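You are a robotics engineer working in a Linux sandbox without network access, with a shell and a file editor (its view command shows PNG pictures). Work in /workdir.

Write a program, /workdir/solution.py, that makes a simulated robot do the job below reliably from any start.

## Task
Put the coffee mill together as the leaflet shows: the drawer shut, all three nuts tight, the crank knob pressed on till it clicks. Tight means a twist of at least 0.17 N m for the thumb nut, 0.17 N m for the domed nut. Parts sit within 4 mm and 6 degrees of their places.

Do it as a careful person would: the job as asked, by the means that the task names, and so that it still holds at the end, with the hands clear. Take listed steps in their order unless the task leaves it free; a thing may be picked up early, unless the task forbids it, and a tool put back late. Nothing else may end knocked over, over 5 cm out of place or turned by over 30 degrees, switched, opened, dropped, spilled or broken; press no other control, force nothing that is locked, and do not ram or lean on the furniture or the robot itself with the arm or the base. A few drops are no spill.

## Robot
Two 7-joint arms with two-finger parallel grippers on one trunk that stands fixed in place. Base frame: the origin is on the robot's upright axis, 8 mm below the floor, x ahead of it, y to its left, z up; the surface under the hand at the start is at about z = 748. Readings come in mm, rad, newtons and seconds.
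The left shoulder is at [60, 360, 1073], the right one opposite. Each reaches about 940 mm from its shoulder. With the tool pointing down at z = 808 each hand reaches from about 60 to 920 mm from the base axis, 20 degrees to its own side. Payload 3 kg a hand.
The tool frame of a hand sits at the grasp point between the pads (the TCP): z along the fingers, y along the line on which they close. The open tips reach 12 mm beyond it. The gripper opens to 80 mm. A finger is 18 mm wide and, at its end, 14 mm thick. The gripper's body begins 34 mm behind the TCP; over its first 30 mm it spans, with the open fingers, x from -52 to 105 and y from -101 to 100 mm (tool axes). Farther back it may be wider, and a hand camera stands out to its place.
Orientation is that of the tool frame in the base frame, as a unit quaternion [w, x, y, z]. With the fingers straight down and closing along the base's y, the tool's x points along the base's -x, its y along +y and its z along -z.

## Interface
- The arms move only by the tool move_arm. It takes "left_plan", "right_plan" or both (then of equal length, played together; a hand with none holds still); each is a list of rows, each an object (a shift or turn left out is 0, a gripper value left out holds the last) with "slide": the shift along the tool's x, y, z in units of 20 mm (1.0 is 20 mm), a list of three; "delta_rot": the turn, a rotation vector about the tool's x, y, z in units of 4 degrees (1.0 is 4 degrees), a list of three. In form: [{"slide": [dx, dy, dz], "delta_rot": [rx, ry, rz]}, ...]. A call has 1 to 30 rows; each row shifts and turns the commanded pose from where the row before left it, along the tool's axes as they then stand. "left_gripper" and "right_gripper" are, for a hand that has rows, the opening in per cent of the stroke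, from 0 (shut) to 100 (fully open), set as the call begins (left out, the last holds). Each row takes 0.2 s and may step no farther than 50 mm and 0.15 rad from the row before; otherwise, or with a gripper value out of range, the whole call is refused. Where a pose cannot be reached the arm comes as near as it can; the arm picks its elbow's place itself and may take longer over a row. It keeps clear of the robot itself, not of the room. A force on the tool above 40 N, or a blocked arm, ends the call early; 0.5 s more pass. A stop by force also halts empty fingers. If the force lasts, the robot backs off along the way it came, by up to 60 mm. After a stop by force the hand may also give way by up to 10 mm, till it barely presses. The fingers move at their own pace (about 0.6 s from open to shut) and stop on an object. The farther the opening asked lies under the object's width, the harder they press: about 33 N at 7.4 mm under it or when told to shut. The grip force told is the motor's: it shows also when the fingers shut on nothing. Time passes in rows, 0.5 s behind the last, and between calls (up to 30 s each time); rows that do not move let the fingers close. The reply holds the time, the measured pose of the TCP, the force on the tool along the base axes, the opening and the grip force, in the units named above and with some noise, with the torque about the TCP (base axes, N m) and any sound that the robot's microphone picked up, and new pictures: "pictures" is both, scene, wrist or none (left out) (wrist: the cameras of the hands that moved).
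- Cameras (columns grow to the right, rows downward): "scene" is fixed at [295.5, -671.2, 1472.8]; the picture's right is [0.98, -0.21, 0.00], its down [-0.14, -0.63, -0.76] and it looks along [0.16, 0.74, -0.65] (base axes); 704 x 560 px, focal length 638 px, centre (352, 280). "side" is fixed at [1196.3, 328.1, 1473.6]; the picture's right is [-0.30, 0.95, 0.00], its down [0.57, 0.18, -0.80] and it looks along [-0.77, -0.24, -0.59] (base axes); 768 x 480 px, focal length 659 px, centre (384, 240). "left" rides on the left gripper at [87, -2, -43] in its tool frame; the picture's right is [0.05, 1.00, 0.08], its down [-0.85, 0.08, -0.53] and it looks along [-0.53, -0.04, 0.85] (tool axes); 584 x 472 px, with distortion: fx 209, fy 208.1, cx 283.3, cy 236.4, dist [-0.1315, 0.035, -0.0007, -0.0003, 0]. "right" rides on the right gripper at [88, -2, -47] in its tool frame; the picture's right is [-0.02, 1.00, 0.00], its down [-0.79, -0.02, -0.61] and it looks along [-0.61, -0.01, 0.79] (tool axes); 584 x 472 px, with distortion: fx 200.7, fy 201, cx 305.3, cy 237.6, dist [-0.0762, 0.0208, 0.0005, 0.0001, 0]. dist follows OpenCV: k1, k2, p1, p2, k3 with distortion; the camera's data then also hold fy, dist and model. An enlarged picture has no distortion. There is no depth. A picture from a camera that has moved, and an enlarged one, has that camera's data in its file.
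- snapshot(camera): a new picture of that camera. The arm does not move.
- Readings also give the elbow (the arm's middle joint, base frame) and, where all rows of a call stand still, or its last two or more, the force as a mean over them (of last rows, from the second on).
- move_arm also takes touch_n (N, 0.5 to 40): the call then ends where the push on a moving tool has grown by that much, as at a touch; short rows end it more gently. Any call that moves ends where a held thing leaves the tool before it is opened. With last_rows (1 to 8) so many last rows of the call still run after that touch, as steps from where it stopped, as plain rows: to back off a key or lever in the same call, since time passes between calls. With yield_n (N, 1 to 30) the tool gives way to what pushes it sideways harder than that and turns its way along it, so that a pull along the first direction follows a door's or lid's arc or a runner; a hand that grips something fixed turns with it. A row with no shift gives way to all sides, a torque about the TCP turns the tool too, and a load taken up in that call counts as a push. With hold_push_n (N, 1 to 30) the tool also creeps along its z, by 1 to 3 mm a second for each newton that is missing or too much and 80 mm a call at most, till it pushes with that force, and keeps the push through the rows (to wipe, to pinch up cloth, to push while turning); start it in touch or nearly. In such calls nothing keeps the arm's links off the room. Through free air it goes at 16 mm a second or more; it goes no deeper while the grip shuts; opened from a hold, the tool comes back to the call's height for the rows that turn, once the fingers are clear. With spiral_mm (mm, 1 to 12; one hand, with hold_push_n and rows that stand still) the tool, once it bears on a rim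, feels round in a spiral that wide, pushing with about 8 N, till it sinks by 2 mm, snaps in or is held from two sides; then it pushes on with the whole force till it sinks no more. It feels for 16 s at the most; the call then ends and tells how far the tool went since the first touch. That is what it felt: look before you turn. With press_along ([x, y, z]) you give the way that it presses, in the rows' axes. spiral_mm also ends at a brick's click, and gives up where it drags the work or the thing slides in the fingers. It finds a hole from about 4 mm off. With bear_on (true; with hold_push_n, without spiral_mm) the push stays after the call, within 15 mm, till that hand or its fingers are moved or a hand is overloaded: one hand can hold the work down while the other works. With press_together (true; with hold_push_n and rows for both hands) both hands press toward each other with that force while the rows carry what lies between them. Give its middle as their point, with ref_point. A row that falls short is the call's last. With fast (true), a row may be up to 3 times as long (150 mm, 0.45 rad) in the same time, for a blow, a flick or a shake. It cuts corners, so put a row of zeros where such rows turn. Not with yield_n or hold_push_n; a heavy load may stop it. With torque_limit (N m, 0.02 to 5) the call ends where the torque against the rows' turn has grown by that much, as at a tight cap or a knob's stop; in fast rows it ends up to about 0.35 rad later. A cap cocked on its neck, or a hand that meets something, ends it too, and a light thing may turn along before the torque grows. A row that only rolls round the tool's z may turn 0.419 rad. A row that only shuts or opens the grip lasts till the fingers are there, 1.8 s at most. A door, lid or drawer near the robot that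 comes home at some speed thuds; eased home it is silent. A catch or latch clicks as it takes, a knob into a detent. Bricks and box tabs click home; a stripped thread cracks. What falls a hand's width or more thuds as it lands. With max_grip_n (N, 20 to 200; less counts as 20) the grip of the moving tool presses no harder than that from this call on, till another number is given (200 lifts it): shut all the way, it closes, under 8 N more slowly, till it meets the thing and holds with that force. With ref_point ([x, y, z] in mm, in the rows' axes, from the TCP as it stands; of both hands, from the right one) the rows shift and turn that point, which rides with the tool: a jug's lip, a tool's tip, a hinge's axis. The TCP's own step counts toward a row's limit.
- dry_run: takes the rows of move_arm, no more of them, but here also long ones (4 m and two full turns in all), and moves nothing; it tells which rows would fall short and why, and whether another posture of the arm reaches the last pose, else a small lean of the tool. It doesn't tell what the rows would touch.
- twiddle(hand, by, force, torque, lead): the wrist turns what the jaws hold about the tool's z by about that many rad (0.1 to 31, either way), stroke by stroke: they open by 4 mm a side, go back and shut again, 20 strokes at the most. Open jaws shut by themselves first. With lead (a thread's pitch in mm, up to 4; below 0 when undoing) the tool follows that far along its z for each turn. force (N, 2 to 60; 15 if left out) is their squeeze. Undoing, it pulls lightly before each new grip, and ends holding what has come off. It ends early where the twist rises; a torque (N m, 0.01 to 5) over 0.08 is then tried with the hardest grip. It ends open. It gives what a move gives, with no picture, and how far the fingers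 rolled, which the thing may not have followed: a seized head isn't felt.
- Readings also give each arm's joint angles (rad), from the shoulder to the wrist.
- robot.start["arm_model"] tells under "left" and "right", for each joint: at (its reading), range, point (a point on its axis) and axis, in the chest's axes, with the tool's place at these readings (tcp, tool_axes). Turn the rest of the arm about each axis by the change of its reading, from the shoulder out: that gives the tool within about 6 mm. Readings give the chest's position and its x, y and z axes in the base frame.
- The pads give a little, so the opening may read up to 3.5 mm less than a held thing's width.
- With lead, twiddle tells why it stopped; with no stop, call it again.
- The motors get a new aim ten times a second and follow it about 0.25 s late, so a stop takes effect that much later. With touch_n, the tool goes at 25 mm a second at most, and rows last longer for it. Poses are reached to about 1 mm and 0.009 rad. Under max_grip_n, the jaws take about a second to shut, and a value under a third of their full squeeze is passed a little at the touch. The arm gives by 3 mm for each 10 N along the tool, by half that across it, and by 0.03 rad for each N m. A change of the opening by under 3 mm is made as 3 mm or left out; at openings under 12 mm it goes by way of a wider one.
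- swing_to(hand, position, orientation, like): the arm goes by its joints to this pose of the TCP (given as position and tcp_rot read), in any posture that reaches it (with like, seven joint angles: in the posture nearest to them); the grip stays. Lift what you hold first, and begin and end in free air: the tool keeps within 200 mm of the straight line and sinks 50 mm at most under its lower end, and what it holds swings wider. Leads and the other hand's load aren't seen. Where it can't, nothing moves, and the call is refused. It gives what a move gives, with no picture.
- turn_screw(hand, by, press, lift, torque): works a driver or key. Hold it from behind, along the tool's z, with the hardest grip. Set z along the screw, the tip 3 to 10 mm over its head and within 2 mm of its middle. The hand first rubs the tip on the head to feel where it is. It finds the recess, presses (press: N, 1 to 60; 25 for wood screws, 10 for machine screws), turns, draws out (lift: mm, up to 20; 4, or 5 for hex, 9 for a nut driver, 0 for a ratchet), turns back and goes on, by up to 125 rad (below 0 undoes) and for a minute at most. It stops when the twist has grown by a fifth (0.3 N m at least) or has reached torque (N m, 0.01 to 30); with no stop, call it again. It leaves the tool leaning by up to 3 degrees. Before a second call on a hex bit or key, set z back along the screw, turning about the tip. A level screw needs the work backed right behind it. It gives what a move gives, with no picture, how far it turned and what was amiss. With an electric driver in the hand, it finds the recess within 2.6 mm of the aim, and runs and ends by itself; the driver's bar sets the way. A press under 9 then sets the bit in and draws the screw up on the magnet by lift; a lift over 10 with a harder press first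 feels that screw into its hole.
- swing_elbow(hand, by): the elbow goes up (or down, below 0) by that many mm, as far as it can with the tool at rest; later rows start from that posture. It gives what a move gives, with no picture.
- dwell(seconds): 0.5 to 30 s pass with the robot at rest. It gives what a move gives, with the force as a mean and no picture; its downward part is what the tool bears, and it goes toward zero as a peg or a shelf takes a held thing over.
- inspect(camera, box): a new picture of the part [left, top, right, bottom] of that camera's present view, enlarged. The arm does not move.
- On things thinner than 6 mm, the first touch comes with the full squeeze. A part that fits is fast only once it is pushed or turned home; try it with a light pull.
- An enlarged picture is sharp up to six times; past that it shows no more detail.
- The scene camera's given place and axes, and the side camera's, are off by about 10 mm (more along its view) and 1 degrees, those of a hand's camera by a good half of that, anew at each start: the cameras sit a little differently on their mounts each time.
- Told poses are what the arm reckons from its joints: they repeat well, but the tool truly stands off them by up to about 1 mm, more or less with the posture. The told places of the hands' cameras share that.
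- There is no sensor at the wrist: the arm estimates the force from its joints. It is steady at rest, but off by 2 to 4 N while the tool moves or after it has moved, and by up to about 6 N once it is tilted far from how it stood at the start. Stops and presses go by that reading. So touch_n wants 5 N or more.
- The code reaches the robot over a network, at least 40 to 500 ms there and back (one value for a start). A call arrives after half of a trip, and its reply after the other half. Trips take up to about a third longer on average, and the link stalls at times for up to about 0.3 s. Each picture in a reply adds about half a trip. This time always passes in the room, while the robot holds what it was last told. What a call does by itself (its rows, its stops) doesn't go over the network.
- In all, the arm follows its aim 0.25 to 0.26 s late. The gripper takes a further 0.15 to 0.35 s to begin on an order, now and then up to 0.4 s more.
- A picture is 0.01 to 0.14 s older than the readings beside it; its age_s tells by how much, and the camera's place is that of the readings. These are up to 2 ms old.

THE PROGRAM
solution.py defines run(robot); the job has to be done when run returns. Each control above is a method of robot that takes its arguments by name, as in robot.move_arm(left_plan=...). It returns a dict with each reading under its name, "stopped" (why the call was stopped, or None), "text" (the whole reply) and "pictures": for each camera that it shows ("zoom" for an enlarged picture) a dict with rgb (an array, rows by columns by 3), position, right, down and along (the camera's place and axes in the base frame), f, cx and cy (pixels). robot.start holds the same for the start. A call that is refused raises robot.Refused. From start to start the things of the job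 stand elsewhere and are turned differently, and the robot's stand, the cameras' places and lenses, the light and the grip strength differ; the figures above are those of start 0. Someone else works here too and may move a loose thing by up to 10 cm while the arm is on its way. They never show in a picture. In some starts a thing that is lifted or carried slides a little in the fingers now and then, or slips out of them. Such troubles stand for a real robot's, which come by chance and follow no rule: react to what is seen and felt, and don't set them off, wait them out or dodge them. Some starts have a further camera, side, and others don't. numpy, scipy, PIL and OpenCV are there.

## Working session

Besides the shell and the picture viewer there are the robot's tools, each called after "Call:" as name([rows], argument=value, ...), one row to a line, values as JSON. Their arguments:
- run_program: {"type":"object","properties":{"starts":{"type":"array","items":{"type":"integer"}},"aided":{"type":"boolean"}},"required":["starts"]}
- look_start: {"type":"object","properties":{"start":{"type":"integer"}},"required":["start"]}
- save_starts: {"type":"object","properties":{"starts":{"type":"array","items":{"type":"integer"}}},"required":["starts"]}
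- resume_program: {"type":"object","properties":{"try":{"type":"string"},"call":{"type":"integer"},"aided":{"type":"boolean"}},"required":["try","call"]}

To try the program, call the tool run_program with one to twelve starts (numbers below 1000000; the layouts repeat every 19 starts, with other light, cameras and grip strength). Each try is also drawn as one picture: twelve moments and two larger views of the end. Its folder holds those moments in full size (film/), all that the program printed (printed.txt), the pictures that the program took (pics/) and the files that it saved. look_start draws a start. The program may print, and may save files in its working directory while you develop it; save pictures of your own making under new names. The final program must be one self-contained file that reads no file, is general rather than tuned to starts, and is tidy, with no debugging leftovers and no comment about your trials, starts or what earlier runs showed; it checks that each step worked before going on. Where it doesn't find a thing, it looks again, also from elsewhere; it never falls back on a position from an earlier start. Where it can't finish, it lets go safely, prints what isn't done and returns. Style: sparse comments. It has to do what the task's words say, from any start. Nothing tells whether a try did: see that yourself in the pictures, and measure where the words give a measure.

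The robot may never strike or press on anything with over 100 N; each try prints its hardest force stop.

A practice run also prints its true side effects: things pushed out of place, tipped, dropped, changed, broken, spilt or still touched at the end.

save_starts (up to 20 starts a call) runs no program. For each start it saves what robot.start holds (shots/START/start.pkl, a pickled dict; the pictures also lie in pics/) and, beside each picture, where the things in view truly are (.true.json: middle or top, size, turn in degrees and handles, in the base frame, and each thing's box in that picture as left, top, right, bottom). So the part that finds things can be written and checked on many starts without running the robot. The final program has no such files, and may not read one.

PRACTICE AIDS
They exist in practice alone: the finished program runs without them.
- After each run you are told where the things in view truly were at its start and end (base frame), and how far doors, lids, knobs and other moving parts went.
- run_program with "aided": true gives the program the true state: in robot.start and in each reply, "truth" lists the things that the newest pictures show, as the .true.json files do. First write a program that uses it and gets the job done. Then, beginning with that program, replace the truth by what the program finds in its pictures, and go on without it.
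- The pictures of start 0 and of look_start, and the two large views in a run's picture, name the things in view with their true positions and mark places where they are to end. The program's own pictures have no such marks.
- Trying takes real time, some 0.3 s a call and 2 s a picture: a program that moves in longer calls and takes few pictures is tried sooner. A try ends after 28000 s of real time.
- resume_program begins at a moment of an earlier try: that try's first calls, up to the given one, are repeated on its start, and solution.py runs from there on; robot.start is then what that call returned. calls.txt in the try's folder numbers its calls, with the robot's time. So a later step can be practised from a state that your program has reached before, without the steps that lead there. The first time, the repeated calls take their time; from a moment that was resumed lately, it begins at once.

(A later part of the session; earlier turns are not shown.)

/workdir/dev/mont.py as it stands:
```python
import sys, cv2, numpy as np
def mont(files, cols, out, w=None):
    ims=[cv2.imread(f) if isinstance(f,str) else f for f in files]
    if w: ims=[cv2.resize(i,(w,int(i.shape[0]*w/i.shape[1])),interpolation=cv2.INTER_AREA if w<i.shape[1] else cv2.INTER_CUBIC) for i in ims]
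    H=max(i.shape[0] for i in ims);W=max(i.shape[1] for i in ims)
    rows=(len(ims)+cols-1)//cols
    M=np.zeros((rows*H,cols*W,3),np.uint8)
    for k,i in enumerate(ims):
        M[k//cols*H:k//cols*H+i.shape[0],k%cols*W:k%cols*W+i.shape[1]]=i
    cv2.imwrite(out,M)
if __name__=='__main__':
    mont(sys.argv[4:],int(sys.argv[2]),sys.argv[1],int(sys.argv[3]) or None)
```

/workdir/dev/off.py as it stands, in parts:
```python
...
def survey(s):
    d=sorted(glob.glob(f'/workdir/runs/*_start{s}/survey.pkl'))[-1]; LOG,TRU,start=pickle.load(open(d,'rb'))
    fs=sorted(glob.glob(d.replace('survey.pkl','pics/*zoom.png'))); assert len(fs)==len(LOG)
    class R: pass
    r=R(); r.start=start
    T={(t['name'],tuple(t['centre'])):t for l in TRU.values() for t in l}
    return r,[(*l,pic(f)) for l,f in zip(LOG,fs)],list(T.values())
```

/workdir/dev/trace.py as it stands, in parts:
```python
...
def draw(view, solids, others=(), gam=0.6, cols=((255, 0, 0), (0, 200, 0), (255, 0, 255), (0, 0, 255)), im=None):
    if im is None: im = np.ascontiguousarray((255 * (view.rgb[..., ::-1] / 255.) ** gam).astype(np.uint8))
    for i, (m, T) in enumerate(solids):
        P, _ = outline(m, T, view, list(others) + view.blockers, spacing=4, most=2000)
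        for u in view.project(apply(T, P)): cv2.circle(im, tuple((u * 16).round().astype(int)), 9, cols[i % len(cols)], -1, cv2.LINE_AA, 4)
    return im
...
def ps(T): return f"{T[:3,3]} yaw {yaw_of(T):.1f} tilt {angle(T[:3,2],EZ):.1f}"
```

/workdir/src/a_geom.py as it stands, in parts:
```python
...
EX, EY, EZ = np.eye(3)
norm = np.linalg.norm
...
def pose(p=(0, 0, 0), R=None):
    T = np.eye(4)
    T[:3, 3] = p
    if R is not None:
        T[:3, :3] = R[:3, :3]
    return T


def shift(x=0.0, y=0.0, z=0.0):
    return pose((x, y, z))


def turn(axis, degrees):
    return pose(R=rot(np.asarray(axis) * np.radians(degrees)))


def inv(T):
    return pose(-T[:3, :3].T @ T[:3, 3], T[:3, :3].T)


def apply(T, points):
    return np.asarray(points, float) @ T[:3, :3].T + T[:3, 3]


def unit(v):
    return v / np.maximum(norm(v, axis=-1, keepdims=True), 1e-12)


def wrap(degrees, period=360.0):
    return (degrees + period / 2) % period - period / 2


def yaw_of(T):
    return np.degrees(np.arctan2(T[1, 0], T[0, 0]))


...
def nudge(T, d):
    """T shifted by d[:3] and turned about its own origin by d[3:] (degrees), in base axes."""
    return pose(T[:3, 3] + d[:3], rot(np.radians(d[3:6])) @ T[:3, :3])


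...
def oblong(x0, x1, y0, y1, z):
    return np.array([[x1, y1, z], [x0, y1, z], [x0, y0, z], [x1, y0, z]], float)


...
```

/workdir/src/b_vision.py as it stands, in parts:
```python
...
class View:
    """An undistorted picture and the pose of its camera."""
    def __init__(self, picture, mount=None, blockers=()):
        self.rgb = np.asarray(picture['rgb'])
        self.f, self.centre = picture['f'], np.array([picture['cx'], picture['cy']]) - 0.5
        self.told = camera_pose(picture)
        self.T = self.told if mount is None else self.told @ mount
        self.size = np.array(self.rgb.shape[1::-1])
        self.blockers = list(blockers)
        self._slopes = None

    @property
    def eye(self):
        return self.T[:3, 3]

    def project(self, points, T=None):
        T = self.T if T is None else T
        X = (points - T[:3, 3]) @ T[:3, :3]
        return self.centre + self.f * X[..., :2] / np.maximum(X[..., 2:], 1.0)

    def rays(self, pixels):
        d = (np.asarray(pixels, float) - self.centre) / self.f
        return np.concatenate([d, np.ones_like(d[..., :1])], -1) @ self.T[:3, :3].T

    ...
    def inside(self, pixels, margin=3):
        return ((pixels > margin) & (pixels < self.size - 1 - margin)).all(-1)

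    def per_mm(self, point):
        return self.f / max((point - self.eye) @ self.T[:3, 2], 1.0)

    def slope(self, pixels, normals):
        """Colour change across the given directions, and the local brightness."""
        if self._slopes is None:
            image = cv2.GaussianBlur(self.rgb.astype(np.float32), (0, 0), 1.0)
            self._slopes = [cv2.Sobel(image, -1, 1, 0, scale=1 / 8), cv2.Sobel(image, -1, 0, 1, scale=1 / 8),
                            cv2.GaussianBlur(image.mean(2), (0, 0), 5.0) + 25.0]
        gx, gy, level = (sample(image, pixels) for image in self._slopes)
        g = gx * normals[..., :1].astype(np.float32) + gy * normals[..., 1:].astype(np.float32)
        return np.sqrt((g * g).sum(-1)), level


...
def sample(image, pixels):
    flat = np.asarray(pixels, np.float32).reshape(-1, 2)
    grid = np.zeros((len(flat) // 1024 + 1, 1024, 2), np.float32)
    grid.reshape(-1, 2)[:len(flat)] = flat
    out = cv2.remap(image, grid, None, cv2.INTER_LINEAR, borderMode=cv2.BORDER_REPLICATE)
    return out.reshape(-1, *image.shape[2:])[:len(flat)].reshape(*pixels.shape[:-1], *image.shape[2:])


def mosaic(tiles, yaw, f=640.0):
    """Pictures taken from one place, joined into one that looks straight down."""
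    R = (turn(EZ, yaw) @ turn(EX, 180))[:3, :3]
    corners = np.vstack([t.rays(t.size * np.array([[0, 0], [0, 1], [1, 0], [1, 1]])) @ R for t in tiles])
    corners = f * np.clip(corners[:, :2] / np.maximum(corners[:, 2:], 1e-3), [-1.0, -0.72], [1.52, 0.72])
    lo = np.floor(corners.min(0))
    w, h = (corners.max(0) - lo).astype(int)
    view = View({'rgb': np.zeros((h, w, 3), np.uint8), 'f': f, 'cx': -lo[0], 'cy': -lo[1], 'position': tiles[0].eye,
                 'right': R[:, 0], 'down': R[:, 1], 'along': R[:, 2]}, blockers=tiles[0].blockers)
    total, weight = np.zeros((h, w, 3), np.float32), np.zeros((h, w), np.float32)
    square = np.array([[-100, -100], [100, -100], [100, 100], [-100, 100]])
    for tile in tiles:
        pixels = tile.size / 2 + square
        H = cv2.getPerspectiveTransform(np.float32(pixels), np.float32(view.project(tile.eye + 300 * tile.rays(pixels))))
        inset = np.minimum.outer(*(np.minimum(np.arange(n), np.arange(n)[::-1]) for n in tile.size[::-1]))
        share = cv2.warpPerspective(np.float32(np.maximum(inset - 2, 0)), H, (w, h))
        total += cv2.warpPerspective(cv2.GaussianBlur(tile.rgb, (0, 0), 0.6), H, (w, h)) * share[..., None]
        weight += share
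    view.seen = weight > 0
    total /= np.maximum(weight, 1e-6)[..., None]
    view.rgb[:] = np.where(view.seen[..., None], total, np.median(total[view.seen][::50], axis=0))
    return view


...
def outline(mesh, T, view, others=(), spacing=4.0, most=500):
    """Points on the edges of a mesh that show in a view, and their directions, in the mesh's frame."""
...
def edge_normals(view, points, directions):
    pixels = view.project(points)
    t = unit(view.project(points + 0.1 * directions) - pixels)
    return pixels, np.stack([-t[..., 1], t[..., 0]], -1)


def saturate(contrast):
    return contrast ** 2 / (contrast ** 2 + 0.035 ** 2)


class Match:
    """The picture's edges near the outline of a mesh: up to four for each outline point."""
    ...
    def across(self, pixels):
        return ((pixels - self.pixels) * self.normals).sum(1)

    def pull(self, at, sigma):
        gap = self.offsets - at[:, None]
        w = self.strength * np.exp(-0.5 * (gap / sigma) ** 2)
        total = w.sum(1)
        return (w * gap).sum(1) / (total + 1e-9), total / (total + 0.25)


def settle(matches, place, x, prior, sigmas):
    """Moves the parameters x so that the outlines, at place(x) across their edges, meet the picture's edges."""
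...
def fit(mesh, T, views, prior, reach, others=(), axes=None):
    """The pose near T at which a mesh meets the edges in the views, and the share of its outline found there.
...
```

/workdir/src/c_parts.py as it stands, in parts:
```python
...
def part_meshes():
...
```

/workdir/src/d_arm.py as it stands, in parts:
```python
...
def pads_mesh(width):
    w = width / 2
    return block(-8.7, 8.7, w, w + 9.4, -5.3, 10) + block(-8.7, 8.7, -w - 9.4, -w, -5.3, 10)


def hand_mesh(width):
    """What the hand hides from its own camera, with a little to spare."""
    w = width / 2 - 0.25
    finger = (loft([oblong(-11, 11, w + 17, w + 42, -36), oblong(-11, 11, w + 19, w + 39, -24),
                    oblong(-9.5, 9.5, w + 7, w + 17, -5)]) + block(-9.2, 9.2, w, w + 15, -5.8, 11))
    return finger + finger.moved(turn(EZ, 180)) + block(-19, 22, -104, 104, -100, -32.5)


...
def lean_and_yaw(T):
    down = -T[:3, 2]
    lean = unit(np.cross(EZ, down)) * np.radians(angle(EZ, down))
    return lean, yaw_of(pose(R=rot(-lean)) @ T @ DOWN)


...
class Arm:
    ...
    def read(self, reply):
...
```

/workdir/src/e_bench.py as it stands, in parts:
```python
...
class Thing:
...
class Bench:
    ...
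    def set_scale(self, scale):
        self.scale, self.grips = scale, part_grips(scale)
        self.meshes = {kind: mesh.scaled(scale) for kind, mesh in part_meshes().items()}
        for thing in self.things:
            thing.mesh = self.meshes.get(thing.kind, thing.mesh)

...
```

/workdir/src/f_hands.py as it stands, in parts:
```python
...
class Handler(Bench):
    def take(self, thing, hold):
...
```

View /workdir/v/a.png

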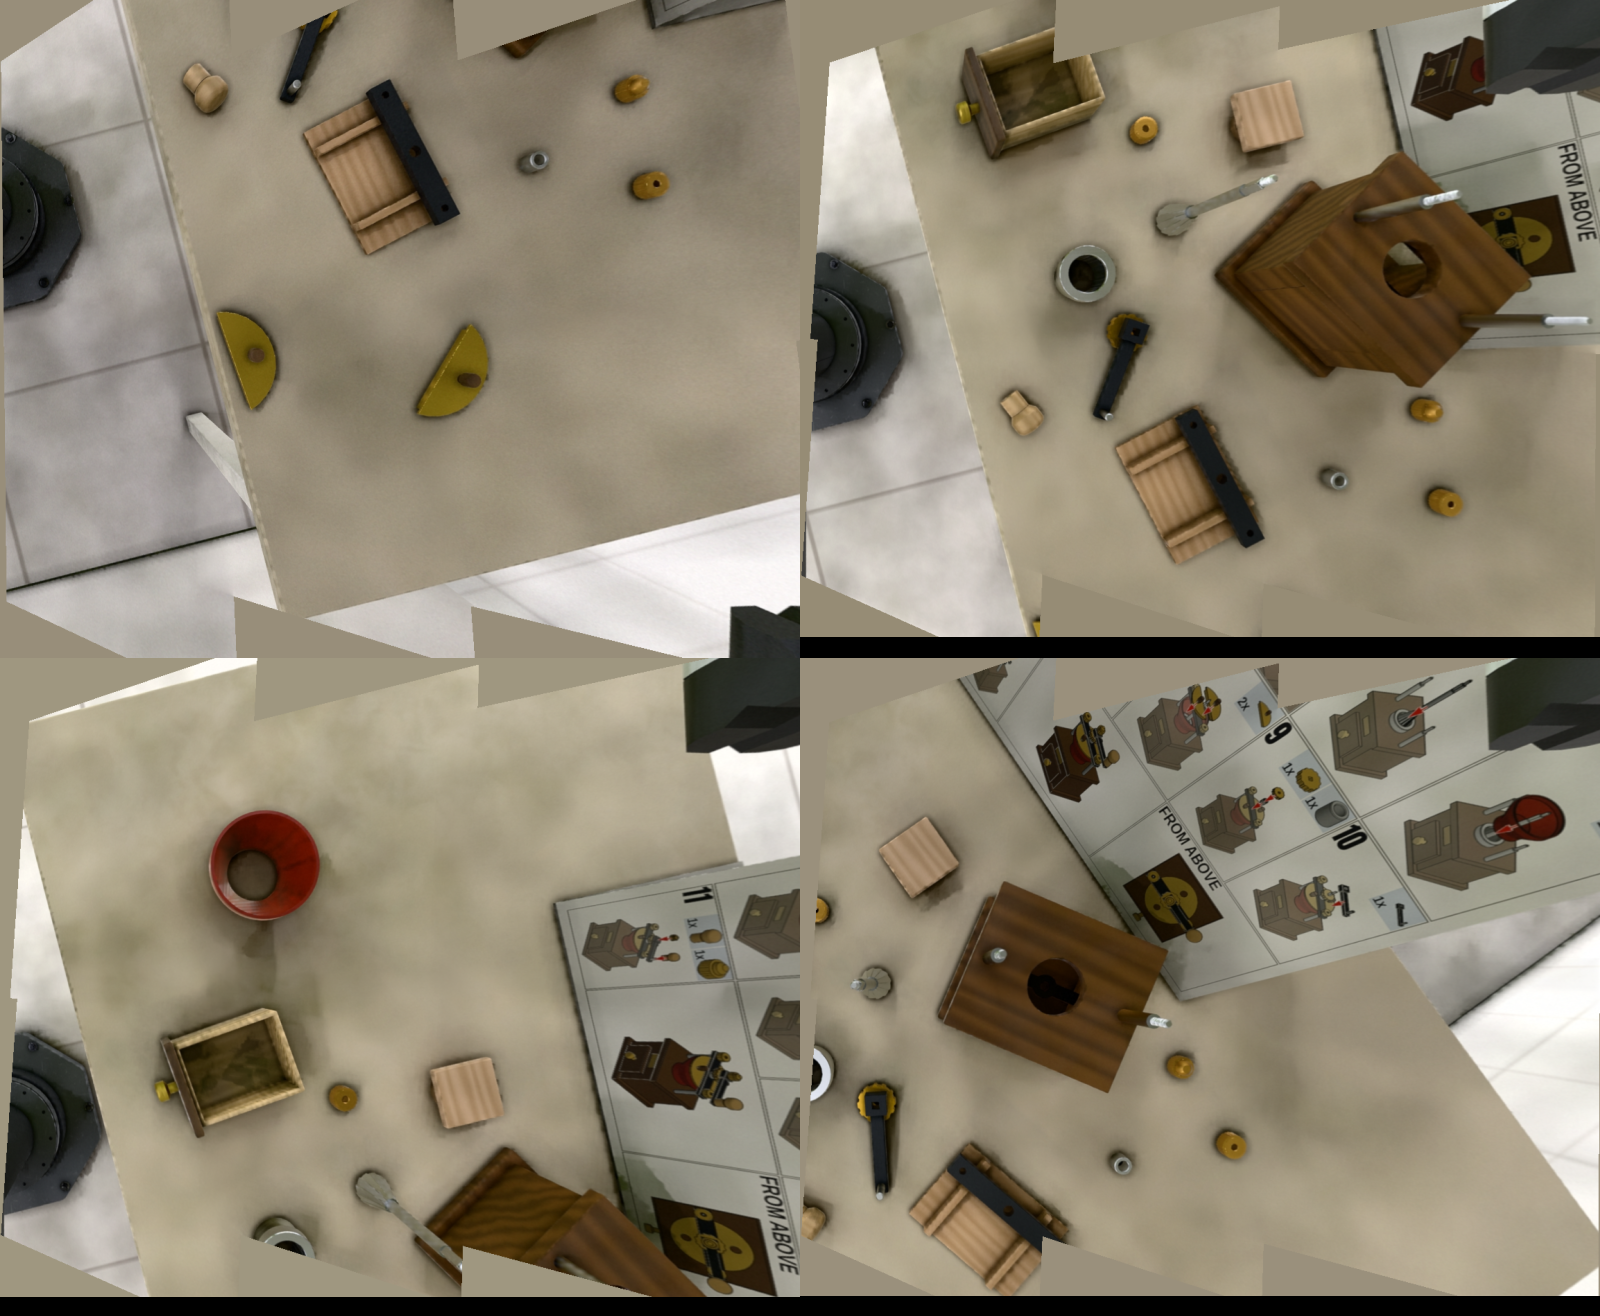

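```bash
cd /workdir && python3 - <<'EOF'
p='src/b_vision.py'; s=open(p).read()
s=s.replace("""        self._slopes = None

    @property""","""        self.seen = self._slopes = None

    @property""")
s=s.replace("""        return ((pixels > margin) & (pixels < self.size - 1 - margin)).all(-1)
""","""        within = ((pixels > margin) & (pixels < self.size - 1 - margin)).all(-1)
        return within if self.seen is None else within & (sample(self.seen, pixels) > 0)
""")
s=s.replace("""    view.seen = weight > 0
    total /= np.maximum(weight, 1e-6)[..., None]
    view.rgb[:] = np.where(view.seen[..., None], total, np.median(total[view.seen][::50], axis=0))
    return view
""","""    view.rgb[:] = total / np.maximum(weight, 1e-6)[..., None]
    view.seen = cv2.erode(np.uint8(weight > 0) & ~silhouette(view, tiles[0].blockers), np.ones((9, 9)))
    return view


def silhouette(view, solids):
    mask = np.zeros(view.size[::-1], np.uint8)
    for mesh, T in solids:
        for triangle in np.int32(np.clip(view.project(apply(T, mesh.V)), -3e4, 3e4).round())[mesh.F]:
            cv2.fillConvexPoly(mask, triangle, 1)
    return mask
""").replace("'along': R[:, 2]}, blockers=tiles[0].blockers)","'along': R[:, 2]})")
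s=s.replace("""            self._slopes = [cv2.Sobel(image, -1, 1, 0, scale=1 / 8), cv2.Sobel(image, -1, 0, 1, scale=1 / 8),
                            cv2.GaussianBlur(image.mean(2), (0, 0), 5.0) + 25.0]
        gx, gy, level = (sample(image, pixels) for image in self._slopes)
""","""            self._slopes = [np.int16(cv2.Sobel(image, -1, 1, 0, scale=8)), np.int16(cv2.Sobel(image, -1, 0, 1, scale=8)),
                            np.int16(64 * (cv2.GaussianBlur(image.mean(2), (0, 0), 5.0) + 25.0))]
        return self._slopes

    def slope(self, pixels, normals):
        \"\"\"Colour change across the given directions, and the local brightness.\"\"\"
        gx, gy, level = (np.float32(sample(image, pixels)) for image in self.slopes())
""").replace("""    def slope(self, pixels, normals):
        \"\"\"Colour change across the given directions, and the local brightness.\"\"\"
        if self._slopes""","""    def slopes(self):
        if self._slopes""")
s+='''

class EdgeMap:
    """For a view that looks straight down: how well each place shows an edge of each of eight directions."""
    SEEN = 1024

    def __init__(self, view):
        self.view, self.open = view, view.seen[::2, ::2].copy()
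        gx, gy, level = map(np.float32, view.slopes())
        xx, yy, xy = (gx * gx).sum(2), (gy * gy).sum(2), (gx * gy).sum(2)
        strength = 15.49 * saturate(np.sqrt(xx + yy) / level)
        c, s = (xx - yy) / (xx + yy + 1), 2 * xy / (xx + yy + 1)
        self.layers = [cv2.dilate(np.uint8(strength * np.maximum(c * np.cos(a) + s * np.sin(a), 0) ** 2 + 0.5),
                                  np.ones((2, 2)))[::2, ::2].copy() for a in np.float32(np.arange(8) * np.pi / 4)]

    def cover(self, solid):
        self.open &= ~cv2.dilate(silhouette(self.view, [solid]), np.ones((9, 9)))[::2, ::2]

    def spread(self, pixels):
        discs = [cv2.getStructuringElement(cv2.MORPH_ELLIPSE, (2 * round(pixels * k / 2) + 1,) * 2) for k in (0.5, 1.1)]
        return np.array([(sum(cv2.dilate(layer * self.open, d) for d in discs) // 2 + np.uint16(self.SEEN)) * self.open
                         for layer in self.layers])


def sketch(mesh, sight, cache):
    """Up to 60 points of a mesh's outline as it shows from about that direction."""
    key = tuple(np.round(unit(sight) * 3.5))
    if key not in cache:
        along, size = -unit(np.array(key) + 0.01), norm(np.ptp(mesh.V, axis=0))
        right = unit(np.cross(along, [0.8, 0.6, 0.01]))
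        view = View({'rgb': np.zeros((400, 400, 0)), 'f': 2000, 'cx': 200, 'cy': 200, 'right': right, 'along': along,
                     'down': np.cross(along, right), 'position': mesh.corners().mean(0) - 6 * size * along})
        points, directions = outline(mesh, np.eye(4), view, most=120)
        some = np.linspace(0, len(points) - 1, 60).astype(int)
        cache[key] = points[some], directions[some]
    return cache[key]


def search(mesh, stances, maps, area, step, count, cache=None):
    """The likeliest poses of a mesh, as (score, pose): each of the stances, shifted over the area (x0, x1, y0, y1)."""
    cache = {} if cache is None else cache
    middle = mesh.corners().mean(0)
    layers = [m.spread(step * m.view.per_mm(apply(stances[0], middle))) for m in maps]
    offsets = np.arange(-80, 80, step)
    found = []
    for x, y in np.mgrid[area[0] + 80:area[1] + 80:160, area[2] + 80:area[3] + 80:160].reshape(2, -1).T:
        near = apply(shift(x, y) @ stances[0], middle) + oblong(-70, 70, -70, 70, 0)
        useful = [(m.view, layer) for m, layer in zip(maps, layers) if m.view.inside(m.view.project(near)).any()]
        for T in shift(x, y) @ np.array(stances if useful else []).reshape(-1, 4, 4):
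            total = seen = 0
            for view, layer in useful:
                points, directions = sketch(mesh, apply(inv(T), view.eye) - middle, cache)
                points = apply(T, points)
                pixels, normals = edge_normals(view, points, directions @ T[:3, :3].T)
                way = np.round(np.arctan2(normals[:, 1], normals[:, 0]) * 8 / np.pi).astype(int) % 8
                moves = np.outer(view.f / (view.eye[2] - points[:, 2]), offsets)
                _, h, w = layer.shape
                columns = np.clip((pixels[:, :1] + moves + 1.5) // 2, 0, w - 1).astype(int)
                rows = np.clip((pixels[:, 1:] - moves + 1.5) // 2, 0, h - 1).astype(int)
                sums = layer.take(((way[:, None] * h + rows) * w)[:, None] + columns[..., None]).sum(0, np.uint16)
                total, seen = total + sums % EdgeMap.SEEN, seen + sums // EdgeMap.SEEN
            score = np.float32(total / 15 / (np.maximum(seen, 42) + 6))
            peaks = np.argwhere((score > 0.2) & (score >= cv2.dilate(score, np.ones((9, 9)))))
            for i, j in sorted(peaks, key=lambda p: -score[p[0], p[1]])[:3]:
                found.append((score[i, j], shift(offsets[i], offsets[j]) @ T))
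    best = []
    for score, T in sorted(found, key=lambda f: -f[0]):
        if all(norm(apply(T - other, mesh.corners()), axis=1).max() > 4 * step for _, other in best):
            best.append((score, T))
            if len(best) == count:
                break
    return best
'''
s=s.replace("def mosaic(tiles, yaw, f=640.0):","def mosaic(tiles, bounds, f=640.0):").replace('''joined into one that looks straight down."""
    R = (turn(EZ, yaw) @ turn(EX, 180))[:3, :3]
    corners = np.vstack([t.rays(t.size * np.array([[0, 0], [0, 1], [1, 0], [1, 1]])) @ R for t in tiles])
    corners = f * np.clip(corners[:, :2] / np.maximum(corners[:, 2:], 1e-3), [-1.0, -0.72], [1.52, 0.72])
''','''joined into one that looks straight down and takes in the bounds."""
    R = turn(EX, 180)[:3, :3]
    corners = (bounds - tiles[0].eye) @ R
    corners = f * corners[:, :2] / corners[:, 2:]
''').replace("tiles[0].blockers), np.ones((9, 9)))","tiles[0].blockers), np.ones((9, 9)), borderValue=0)")
open(p,'w').write(s)
EOF
cat >> dev/off.py <<'EOF'
def mosaics(L,mounts=None):
    S=[l for l in L if l[0]=='scan']; out=[]
    for k in range(0,len(S),6):
        t=[View(l[4],mounts and mounts[l[1]],[(hand_mesh(l[3]),l[2])]) for l in S[k:k+6]]; H=t[0].eye[2]-742
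        out.append(mosaic(t,apply(shift(*t[0].eye[:2],742)@turn(EZ,lean_and_yaw(S[k][2])[1]),oblong(-.28*H,1.5*H,-.66*H,.66*H,0))))
    return out
ALL=[*range(19),25]
EOF
cat > dev/t.py <<'EOF'
exec(open('/workdir/dev/off.py').read())
mesh=part_meshes()['case']; cache={}
for s in ALL[int(sys.argv[1])::2]:
    r,L,TRU=survey(s); V=mosaics(L)[:3]; t0=time.time()
    c=[t for t in TRU if 'case' in t['name']][0]
    st=[shift(z=741)@turn(EZ,a) for a in np.arange(0,180,4.5)]
    R=sorted([x for v in V for x in search(mesh,st,[EdgeMap(v)],(300,930,-500,750),5,3,cache)],key=lambda x:-x[0])
    print(s,round(time.time()-t0,1),[(round(float(a),2),int(norm(T[:2,3]-c['centre'][:2])),int(wrap(yaw_of(T)-c['yaw'],180))) for a,T in R[:6]])
EOF
export OMP_NUM_THREADS=1 OPENBLAS_NUM_THREADS=1; python3 dev/t.py 0 & python3 dev/t.py 1; wait
```

```text
0 0.8 [(0.77, 3, 1), (0.67, 285, 10), (0.64, 4, -12), (0.61, 282, 6), (0.59, 286, 1), (0.58, 268, -7)]
2 0.7 [(0.77, 6, 1), (0.76, 6, 1), (0.71, 4, -80), (0.71, 9, 10), (0.69, 17, 10), (0.66, 2, -8)]
4 0.7 [(0.78, 16, 1), (0.76, 21, 1), (0.74, 1, -3), (0.74, 11, -7), (0.69, 1, -84), (0.68, 11, -7)]
6 0.7 [(0.69, 18, 0), (0.63, 8, -85), (0.62, 7, 85), (0.54, 316, -31), (0.53, 332, 72), (0.53, 326, -31)]
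8 0.7 [(0.79, 19, -2), (0.78, 13, 2), (0.68, 19, 78), (0.67, 16, 83), (0.63, 15, -88), (0.62, 15, -11)]
10 0.7 [(0.84, 5, 1), (0.82, 5, 1), (0.69, 5, -88), (0.65, 3, -84), (0.64, 7, -88), (0.61, 5, -79)]
12 0.7 [(0.76, 5, 1), (0.65, 5, -88), (0.65, 5, -7), (0.63, 310, -7), (0.61, 335, 1), (0.58, 346, -88)]
14 0.7 [(0.77, 7, 1), (0.66, 2, 10), (0.64, 13, -3), (0.64, 2, 1), (0.62, 17, 10), (0.59, 297, 55)]
16 0.7 [(0.81, 5, 0), (0.7, 10, 8), (0.67, 4, -9), (0.62, 192, -5), (0.61, 206, -14), (0.61, 220, 85)]
18 0.7 [(0.8, 3, 0), (0.67, 8, 9), (0.66, 7, 0), (0.62, 7, -85), (0.62, 357, 85), (0.62, 2, 85)]
1 0.8 [(0.82, 5, 0), (0.62, 7, 86), (0.6, 10, -85), (0.54, 223, -76), (0.52, 350, 9), (0.51, 424, 9)]
3 0.7 [(0.83, 5, -1), (0.8, 11, -1), (0.75, 11, 7), (0.71, 5, -15), (0.7, 315, -60), (0.69, 5, -87)]
5 0.7 [(0.84, 7, 0), (0.68, 7, 9), (0.65, 17, -89), (0.55, 387, -26), (0.52, 209, -76), (0.52, 212, -67)]
7 0.7 [(0.8, 5, 1), (0.8, 12, 1), (0.73, 15, -89), (0.73, 13, -8), (0.72, 3, -8), (0.64, 288, 28)]
9 0.7 [(0.78, 20, -2), (0.71, 15, 6), (0.69, 16, -83), (0.57, 398, 47), (0.54, 216, 20), (0.53, 202, 24)]
11 0.7 [(0.76, 2, -2), (0.71, 4, 2), (0.7, 5, -11), (0.7, 13, -7), (0.68, 3, 6), (0.67, 13, 87)]
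13 0.7 [(0.83, 8, 1), (0.8, 8, -3), (0.76, 8, -7), (0.72, 2, 6), (0.71, 12, -7), (0.7, 7, -84)]
15 0.7 [(0.84, 5, -1), (0.66, 0, -10), (0.64, 221, -33), (0.62, 286, -19), (0.62, 283, -19), (0.61, 281, 61)]
17 0.8 [(0.76, 7, 0), (0.68, 3, -9), (0.64, 2, 9), (0.63, 17, -4), (0.62, 389, -81), (0.61, 25, 81)]
25 0.6 [(0.81, 7, 0), (0.67, 9, -9), (0.64, 17, -90), (0.6, 316, -31), (0.6, 276, -45), (0.6, 285, -31)]
```

```bash
cd /workdir && cat > src/e_survey.py <<'EOF'


# ---------------------------------------------------------------- finding things

# T: the pose at which the mesh meets this one view; tool: the hand's pose if the mesh is that of its pads
Sighting = namedtuple('Sighting', 'arm view mesh T tool')


class Survey(Bench):
    def calibrate(self, sightings):
        """Finds the mill's scale, the case's pose and how each camera sits, so that all sightings agree."""
        matches = [Match(s.mesh, s.T, s.view, s.view.blockers, 3.0) for s in sightings]
        prior = np.r_[30, 30, 30, 5, 3, [1.5, 1.5, 6, 0.6, 0.6, 0.6, 0.5, 0.5, 0.5] * 2]

        def state(x):
            own = dict(zip(self.arms, x[5:].reshape(2, 9)))
            case = nudge(self.case.T, np.r_[x[:3], 0, 0, x[3]])
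            return case, 1 + x[4] / 100, {arm: (nudge(np.eye(4), d), pose(d[6:])) for arm, d in own.items()}

        def place(x):
            case, scale, own = state(x)
            out = []
            for s, m in zip(sightings, matches):
                mount, offset = own[s.arm]
                points = apply(offset @ case, m.points * scale) if s.tool is None else apply(s.tool, m.points)
                out.append(m.across(s.view.project(points, s.view.told @ mount)))
            return out

        x = settle(matches, place, np.zeros(23), prior, [100, 40, 12, 4, 2, 1.3, 1.0])
        self.case.T, scale, own = state(x)
        self.table = self.case.T[2, 3]
        self.set_scale(scale)
        for arm in self.arms:
            arm.mount = own[arm][0]
        quality = [m.pull(a, 1.2)[1].mean() for m, a in zip(matches, place(x))]
        print('calib', round(scale, 4), ps(self.case.T), x[5:14], x[14:], np.array(quality))  #DEV
        return np.median(quality)
EOF
cat > dev/t.py <<'EOF'
exec(open('/workdir/dev/off.py').read())
mesh=part_meshes()['case']; cache={}
for s in ALL[int(sys.argv[1])::2]:
    r,L,TRU=survey(s); V=mosaics(L)[:3]; t0=time.time(); B=Survey(r); AR={a.side:a for a in B.arms}
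    c=[t for t in TRU if 'case' in t['name']][0]
    st=[shift(z=741)@turn(EZ,a) for a in np.arange(0,180,4.5)]
    _,T,v=max([(*x,v) for v in V for x in search(mesh,st,[EdgeMap(v)],(300,930,-500,750),5,3,cache)],key=lambda x:x[0])
    if abs(wrap(yaw_of(T)-c['yaw']))>90: T=T@turn(EZ,180)
    S=[]; Q=[]
    for l in L:
        if l[0]=='case':
            v=View(l[4],None,[(hand_mesh(l[3]),l[2])])
            m=mosaic([v],apply(T,oblong(-170,170,-170,170,0)),450); o=shift(-T[0,3],-T[1,3])@T
            _,T1=search(mesh,[o@shift(z=z) for z in(-12,0,12)],[EdgeMap(m)],(T[0,3]-80,T[0,3],T[1,3]-80,T[1,3]),3,1,cache)[0]
            T1,q=fit(mesh,T1,[v],[5,5,10,.5,.5,3],4); Q.append(q); S.append(Sighting(AR[l[1]],v,mesh,T1,None))
    B.case=Thing('case',mesh,T); print(s,c['centre'],c['foot_top_z'],np.array(Q)); 
    import io,contextlib
    with contextlib.redirect_stdout(io.StringIO()): B.calibrate(S)
    W=[]
    for l in L:
        if l[0] in('pad','pad2'):
            A=AR[l[1]]; v=View(l[4],A.mount); m=pads_mesh(l[3]); T1,q=fit(m,l[2],[v],[1,1,1.5,0,0,0],2); S.append(Sighting(A,v,m,T1,l[2])); W.append((l[3],*(inv(l[2])@T1)[:3,3].round(1).tolist(),round(float(q),2)))
    B.calibrate(S)
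    if s<2: print(W)
    pickle.dump((B.case.T,B.scale,{a.side:a.mount for a in B.arms}),open(f'/workdir/dev/cal_{s}.pkl','wb'))
    if s==1:
        for x in S: x.view.T=x.view.told@x.arm.mount
        mont([np.ascontiguousarray(draw(x.view,[(x.mesh,x.tool)])[::-1,::-1]) for x in S[8:]],3,'/workdir/v/a.png',520)
EOF
export OMP_NUM_THREADS=1 OPENBLAS_NUM_THREADS=1; python3 dev/t.py 0 >/tmp/a & python3 dev/t.py 1 > /tmp/b; wait; head -11 /tmp/a; head -7 /tmp/b
```

```text
0 [518.0, 129.0, 829.0] [748.0, 910.0] [0.74 0.74 0.73 0.75 0.75 0.74 0.75 0.73]
calib 0.9988 [517.7  129.14 748.74] yaw -87.4 tilt 0.0 [-0.19  0.2  -7.16 -0.31  0.29  0.3   0.07  0.09 -0.05] [-1.52 -3.15 -3.75 -0.6  -0.1  -0.09 -0.07 -0.09  0.05] [0.7  0.7  0.65 0.74 0.72 0.67 0.68 0.71 0.56 0.53 0.59 0.53 0.56 0.62]
[(80.0, -0.4, 0.2, -1.3, 0.55), (80.0, 0.2, 0.4, -1.6, 0.55), (24.1, -0.1, -0.0, -1.6, 0.61), (80.0, 0.7, -0.3, -2.1, 0.55), (80.0, 0.2, 0.3, -1.7, 0.55), (23.8, 0.2, 0.2, -1.9, 0.63)]
2 [587.0, 279.0, 817.0] [733.0, 902.0] [0.75 0.74 0.74 0.74 0.7  0.69 0.72 0.7 ]
calib 1.0386 [586.85 279.22 732.64] yaw 16.4 tilt 0.0 [-5.73 -1.73 12.03 -0.07 -0.1  -0.06 -0.07  0.07 -0.67] [-1.47  5.76  5.82 -0.19  0.37  0.02  0.07 -0.07  0.67] [0.7  0.71 0.69 0.73 0.59 0.63 0.62 0.66 0.46 0.43 0.36 0.54 0.57 0.61]
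4 [639.0, 319.0, 833.0] [749.0, 918.0] [0.74 0.74 0.68 0.75 0.62 0.62 0.6  0.64]
calib 1.0427 [639.32 318.33 750.16] yaw 2.9 tilt 0.0 [ 1.25 -3.47 -7.95  0.11 -0.19 -0.26 -0.16  0.03  0.14] [-3.74  0.25 -1.86  0.08  0.01  0.56  0.16 -0.03 -0.14] [0.64 0.69 0.62 0.69 0.45 0.45 0.46 0.52 0.53 0.5  0.4  0.33 0.39 0.34]
6 [712.0, 102.0, 817.0] [733.0, 902.0] [0.7  0.73 0.7  0.73 0.72 0.69 0.72 0.72]
calib 1.0444 [712.98 101.73 731.93] yaw 135.3 tilt 0.0 [ 3.71 -3.99 -2.64  0.91  0.02  0.16  0.01  0.37  0.42] [-0.04  1.85 -0.7   0.5  -0.54 -0.09 -0.01 -0.37 -0.42] [0.67 0.71 0.64 0.71 0.67 0.63 0.64 0.66 0.55 0.5  0.61 0.51 0.56 0.61]
8 [712.0, 65.0, 814.0] [732.0, 896.0] [0.73 0.72 0.71 0.74 0.71 0.71 0.74 0.71]
calib 1.0122 [712.26  65.5  730.62] yaw 97.0 tilt 0.0 [ -3.23   0.01 -11.2   -0.12  -0.15   0.15   0.09   0.72   1.24] [ 0.5   1.9   7.35  0.17  0.45  0.21 -0.09 -0.72 -1.24] [0.68 0.67 0.72 0.71 0.63 0.63 0.69 0.69 0.55 0.24 0.63 0.27 0.29 0.33]
1 [610.0, 125.0, 822.0] [743.0, 900.0] [0.75 0.74 0.73 0.74 0.68 0.69 0.7  0.7 ]
calib 0.9693 [610.44 124.77 745.53] yaw -94.9 tilt 0.0 [-3.23  1.23  1.25  0.36  0.19 -0.49 -0.01 -0.04  0.07] [  3.35  -3.52 -14.12  -0.09  -1.03  -0.37   0.01   0.04  -0.07] [0.74 0.74 0.71 0.75 0.64 0.69 0.64 0.69 0.4  0.33 0.43 0.3  0.42 0.39]
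[(80.0, -0.0, -0.2, -1.0, 0.39), (80.0, 0.3, 0.2, -1.2, 0.31), (24.4, -0.2, -0.0, -0.6, 0.44), (80.0, 0.2, 0.3, -2.3, 0.41), (80.0, -0.0, 0.5, -1.5, 0.4), (23.9, -0.2, 0.3, -0.5, 0.44)]
3 [460.0, 325.0, 813.0] [733.0, 894.0] [0.76 0.74 0.74 0.75 0.68 0.67 0.69 0.69]
calib 0.9929 [458.9  325.24 732.94] yaw -101.5 tilt 0.0 [ 3.48 -0.02 -1.31 -0.12 -0.07 -0.    0.82 -0.96  0.27] [ 3.07 -0.79 14.28  0.06  0.42 -0.46 -0.82  0.96 -0.27] [0.65 0.59 0.67 0.65 0.55 0.51 0.62 0.64 0.61 0.48 0.59 0.22 0.54 0.43]
5 [557.0, 62.0, 819.0] [735.0, 904.0] [0.75 0.75 0.75 0.75 0.74 0.73 0.65 0.73]
calib 1.0445 [556.34  61.5  734.74] yaw 21.8 tilt 0.0 [-1.34  1.97 -6.33  0.05 -0.21  0.29 -0.24  0.21 -0.13] [ 2.16 -3.56 10.37 -0.08 -0.01  0.18  0.24 -0.21  0.13] [0.71 0.73 0.73 0.73 0.68 0.67 0.61 0.7  0.56 0.54 0.64 0.48 0.33 0.57]
```

View /workdir/v/a.png

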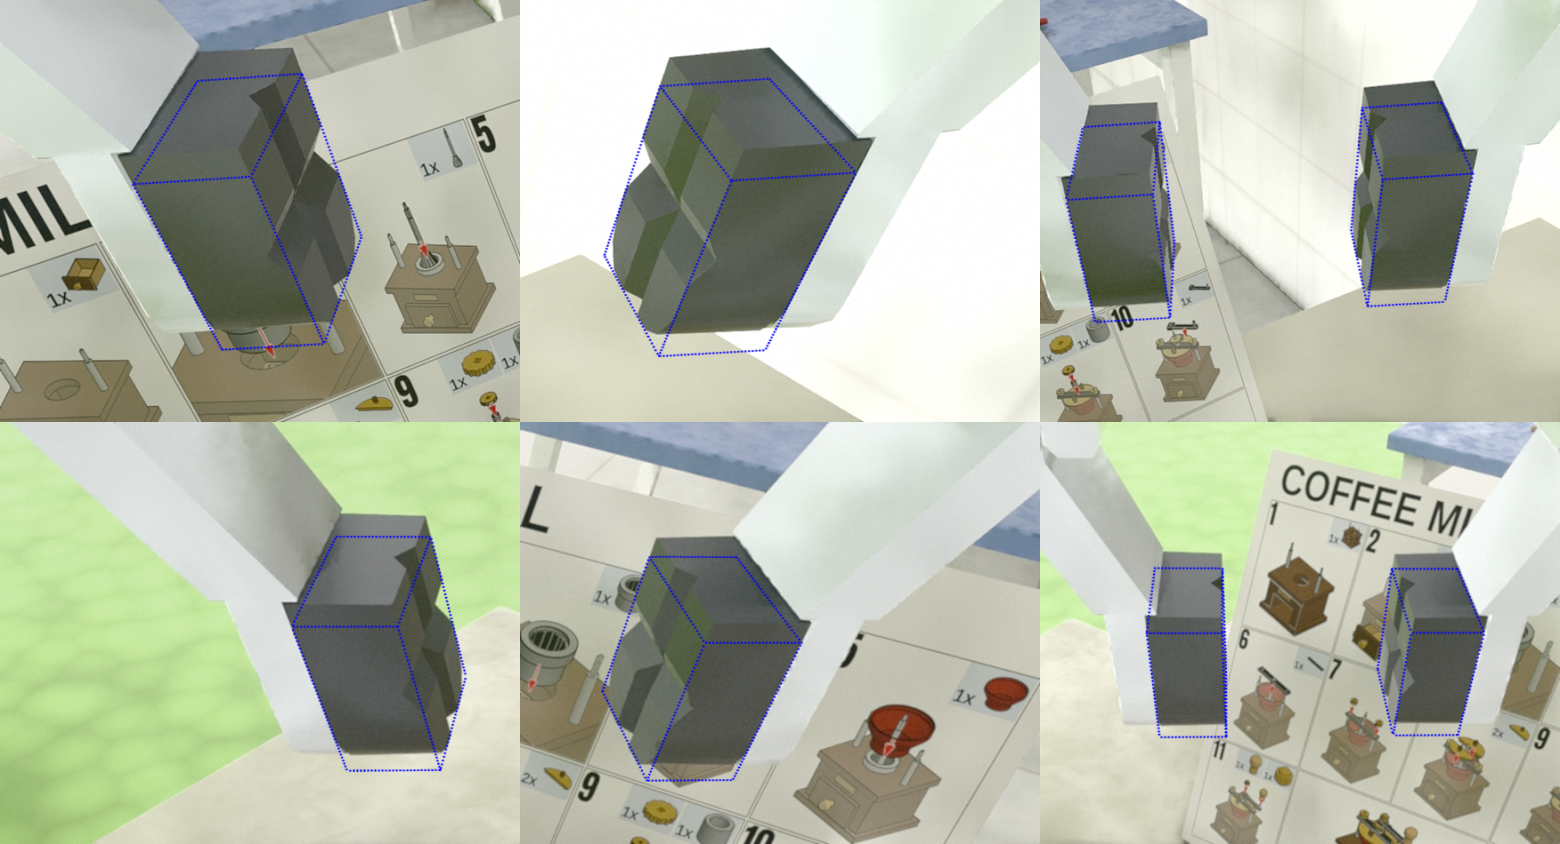

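```bash
cd /workdir && ls && ls src dev runs && wc -l src/*.py dev/*.py && cat build.py
```

```text
__pycache__
build.py
dev
lib0.py
pics
runs
shots
solution.py
src
start0
v
dev:
cal_0.pkl
cal_1.pkl
cal_10.pkl
cal_11.pkl
cal_12.pkl
cal_13.pkl
cal_14.pkl
cal_15.pkl
cal_16.pkl
cal_17.pkl
cal_18.pkl
cal_2.pkl
cal_25.pkl
cal_3.pkl
cal_4.pkl
cal_5.pkl
cal_6.pkl
cal_7.pkl
cal_8.pkl
cal_9.pkl
case0.pkl
common.py
exp1.py
exp2.py
lay.py
layouts.py
mont.py
off.py
shape.py
shape2.py
steps.py
steps_a.py
t.py
t2.py
trace.py
tri.py

runs:
002_start0
003_start0
004_start0
005_start0
006_start0
007_start0
009_start0
010_start0
011_start0
012_start0
013_start0
014_start0
015_start0
016_start0
017_start0
018_start0
019_start0
020_start0
021_start0
021_start1
021_start2
021_start3
022_start10
022_start11
022_start12
022_start13
022_start14
022_start15
022_start4
022_start5
022_start6
022_start7
022_start8
022_start9
023_start16
023_start17
023_start18
023_start25

src:
a_geom.py
b_vision.py
c_parts.py
d_arm.py
e_bench.py
e_survey.py
f_hands.py
  157 src/a_geom.py
  293 src/b_vision.py
  112 src/c_parts.py
  215 src/d_arm.py
  137 src/e_bench.py
   37 src/e_survey.py
  197 src/f_hands.py
   45 dev/common.py
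   55 dev/exp1.py
   35 dev/exp2.py
   17 dev/lay.py
   16 dev/layouts.py
   12 dev/mont.py
   43 dev/off.py
   58 dev/shape.py
   56 dev/shape2.py
   28 dev/steps.py
   40 dev/steps_a.py
   28 dev/t.py
    9 dev/t2.py
   25 dev/trace.py
   18 dev/tri.py
 1633 total
import glob,sys
final='final' in sys.argv
files=sorted(glob.glob('/workdir/src/*.py'))+[a for a in sys.argv[1:] if a.endswith('.py')]
s=''.join(open(f).read() for f in files)
if final: s=''.join(l for l in s.splitlines(True) if '#DEV' not in l)
open('/workdir/solution.py','w').write(s); compile(s,'solution.py','exec'); print(len(s.splitlines()),'lines')
```

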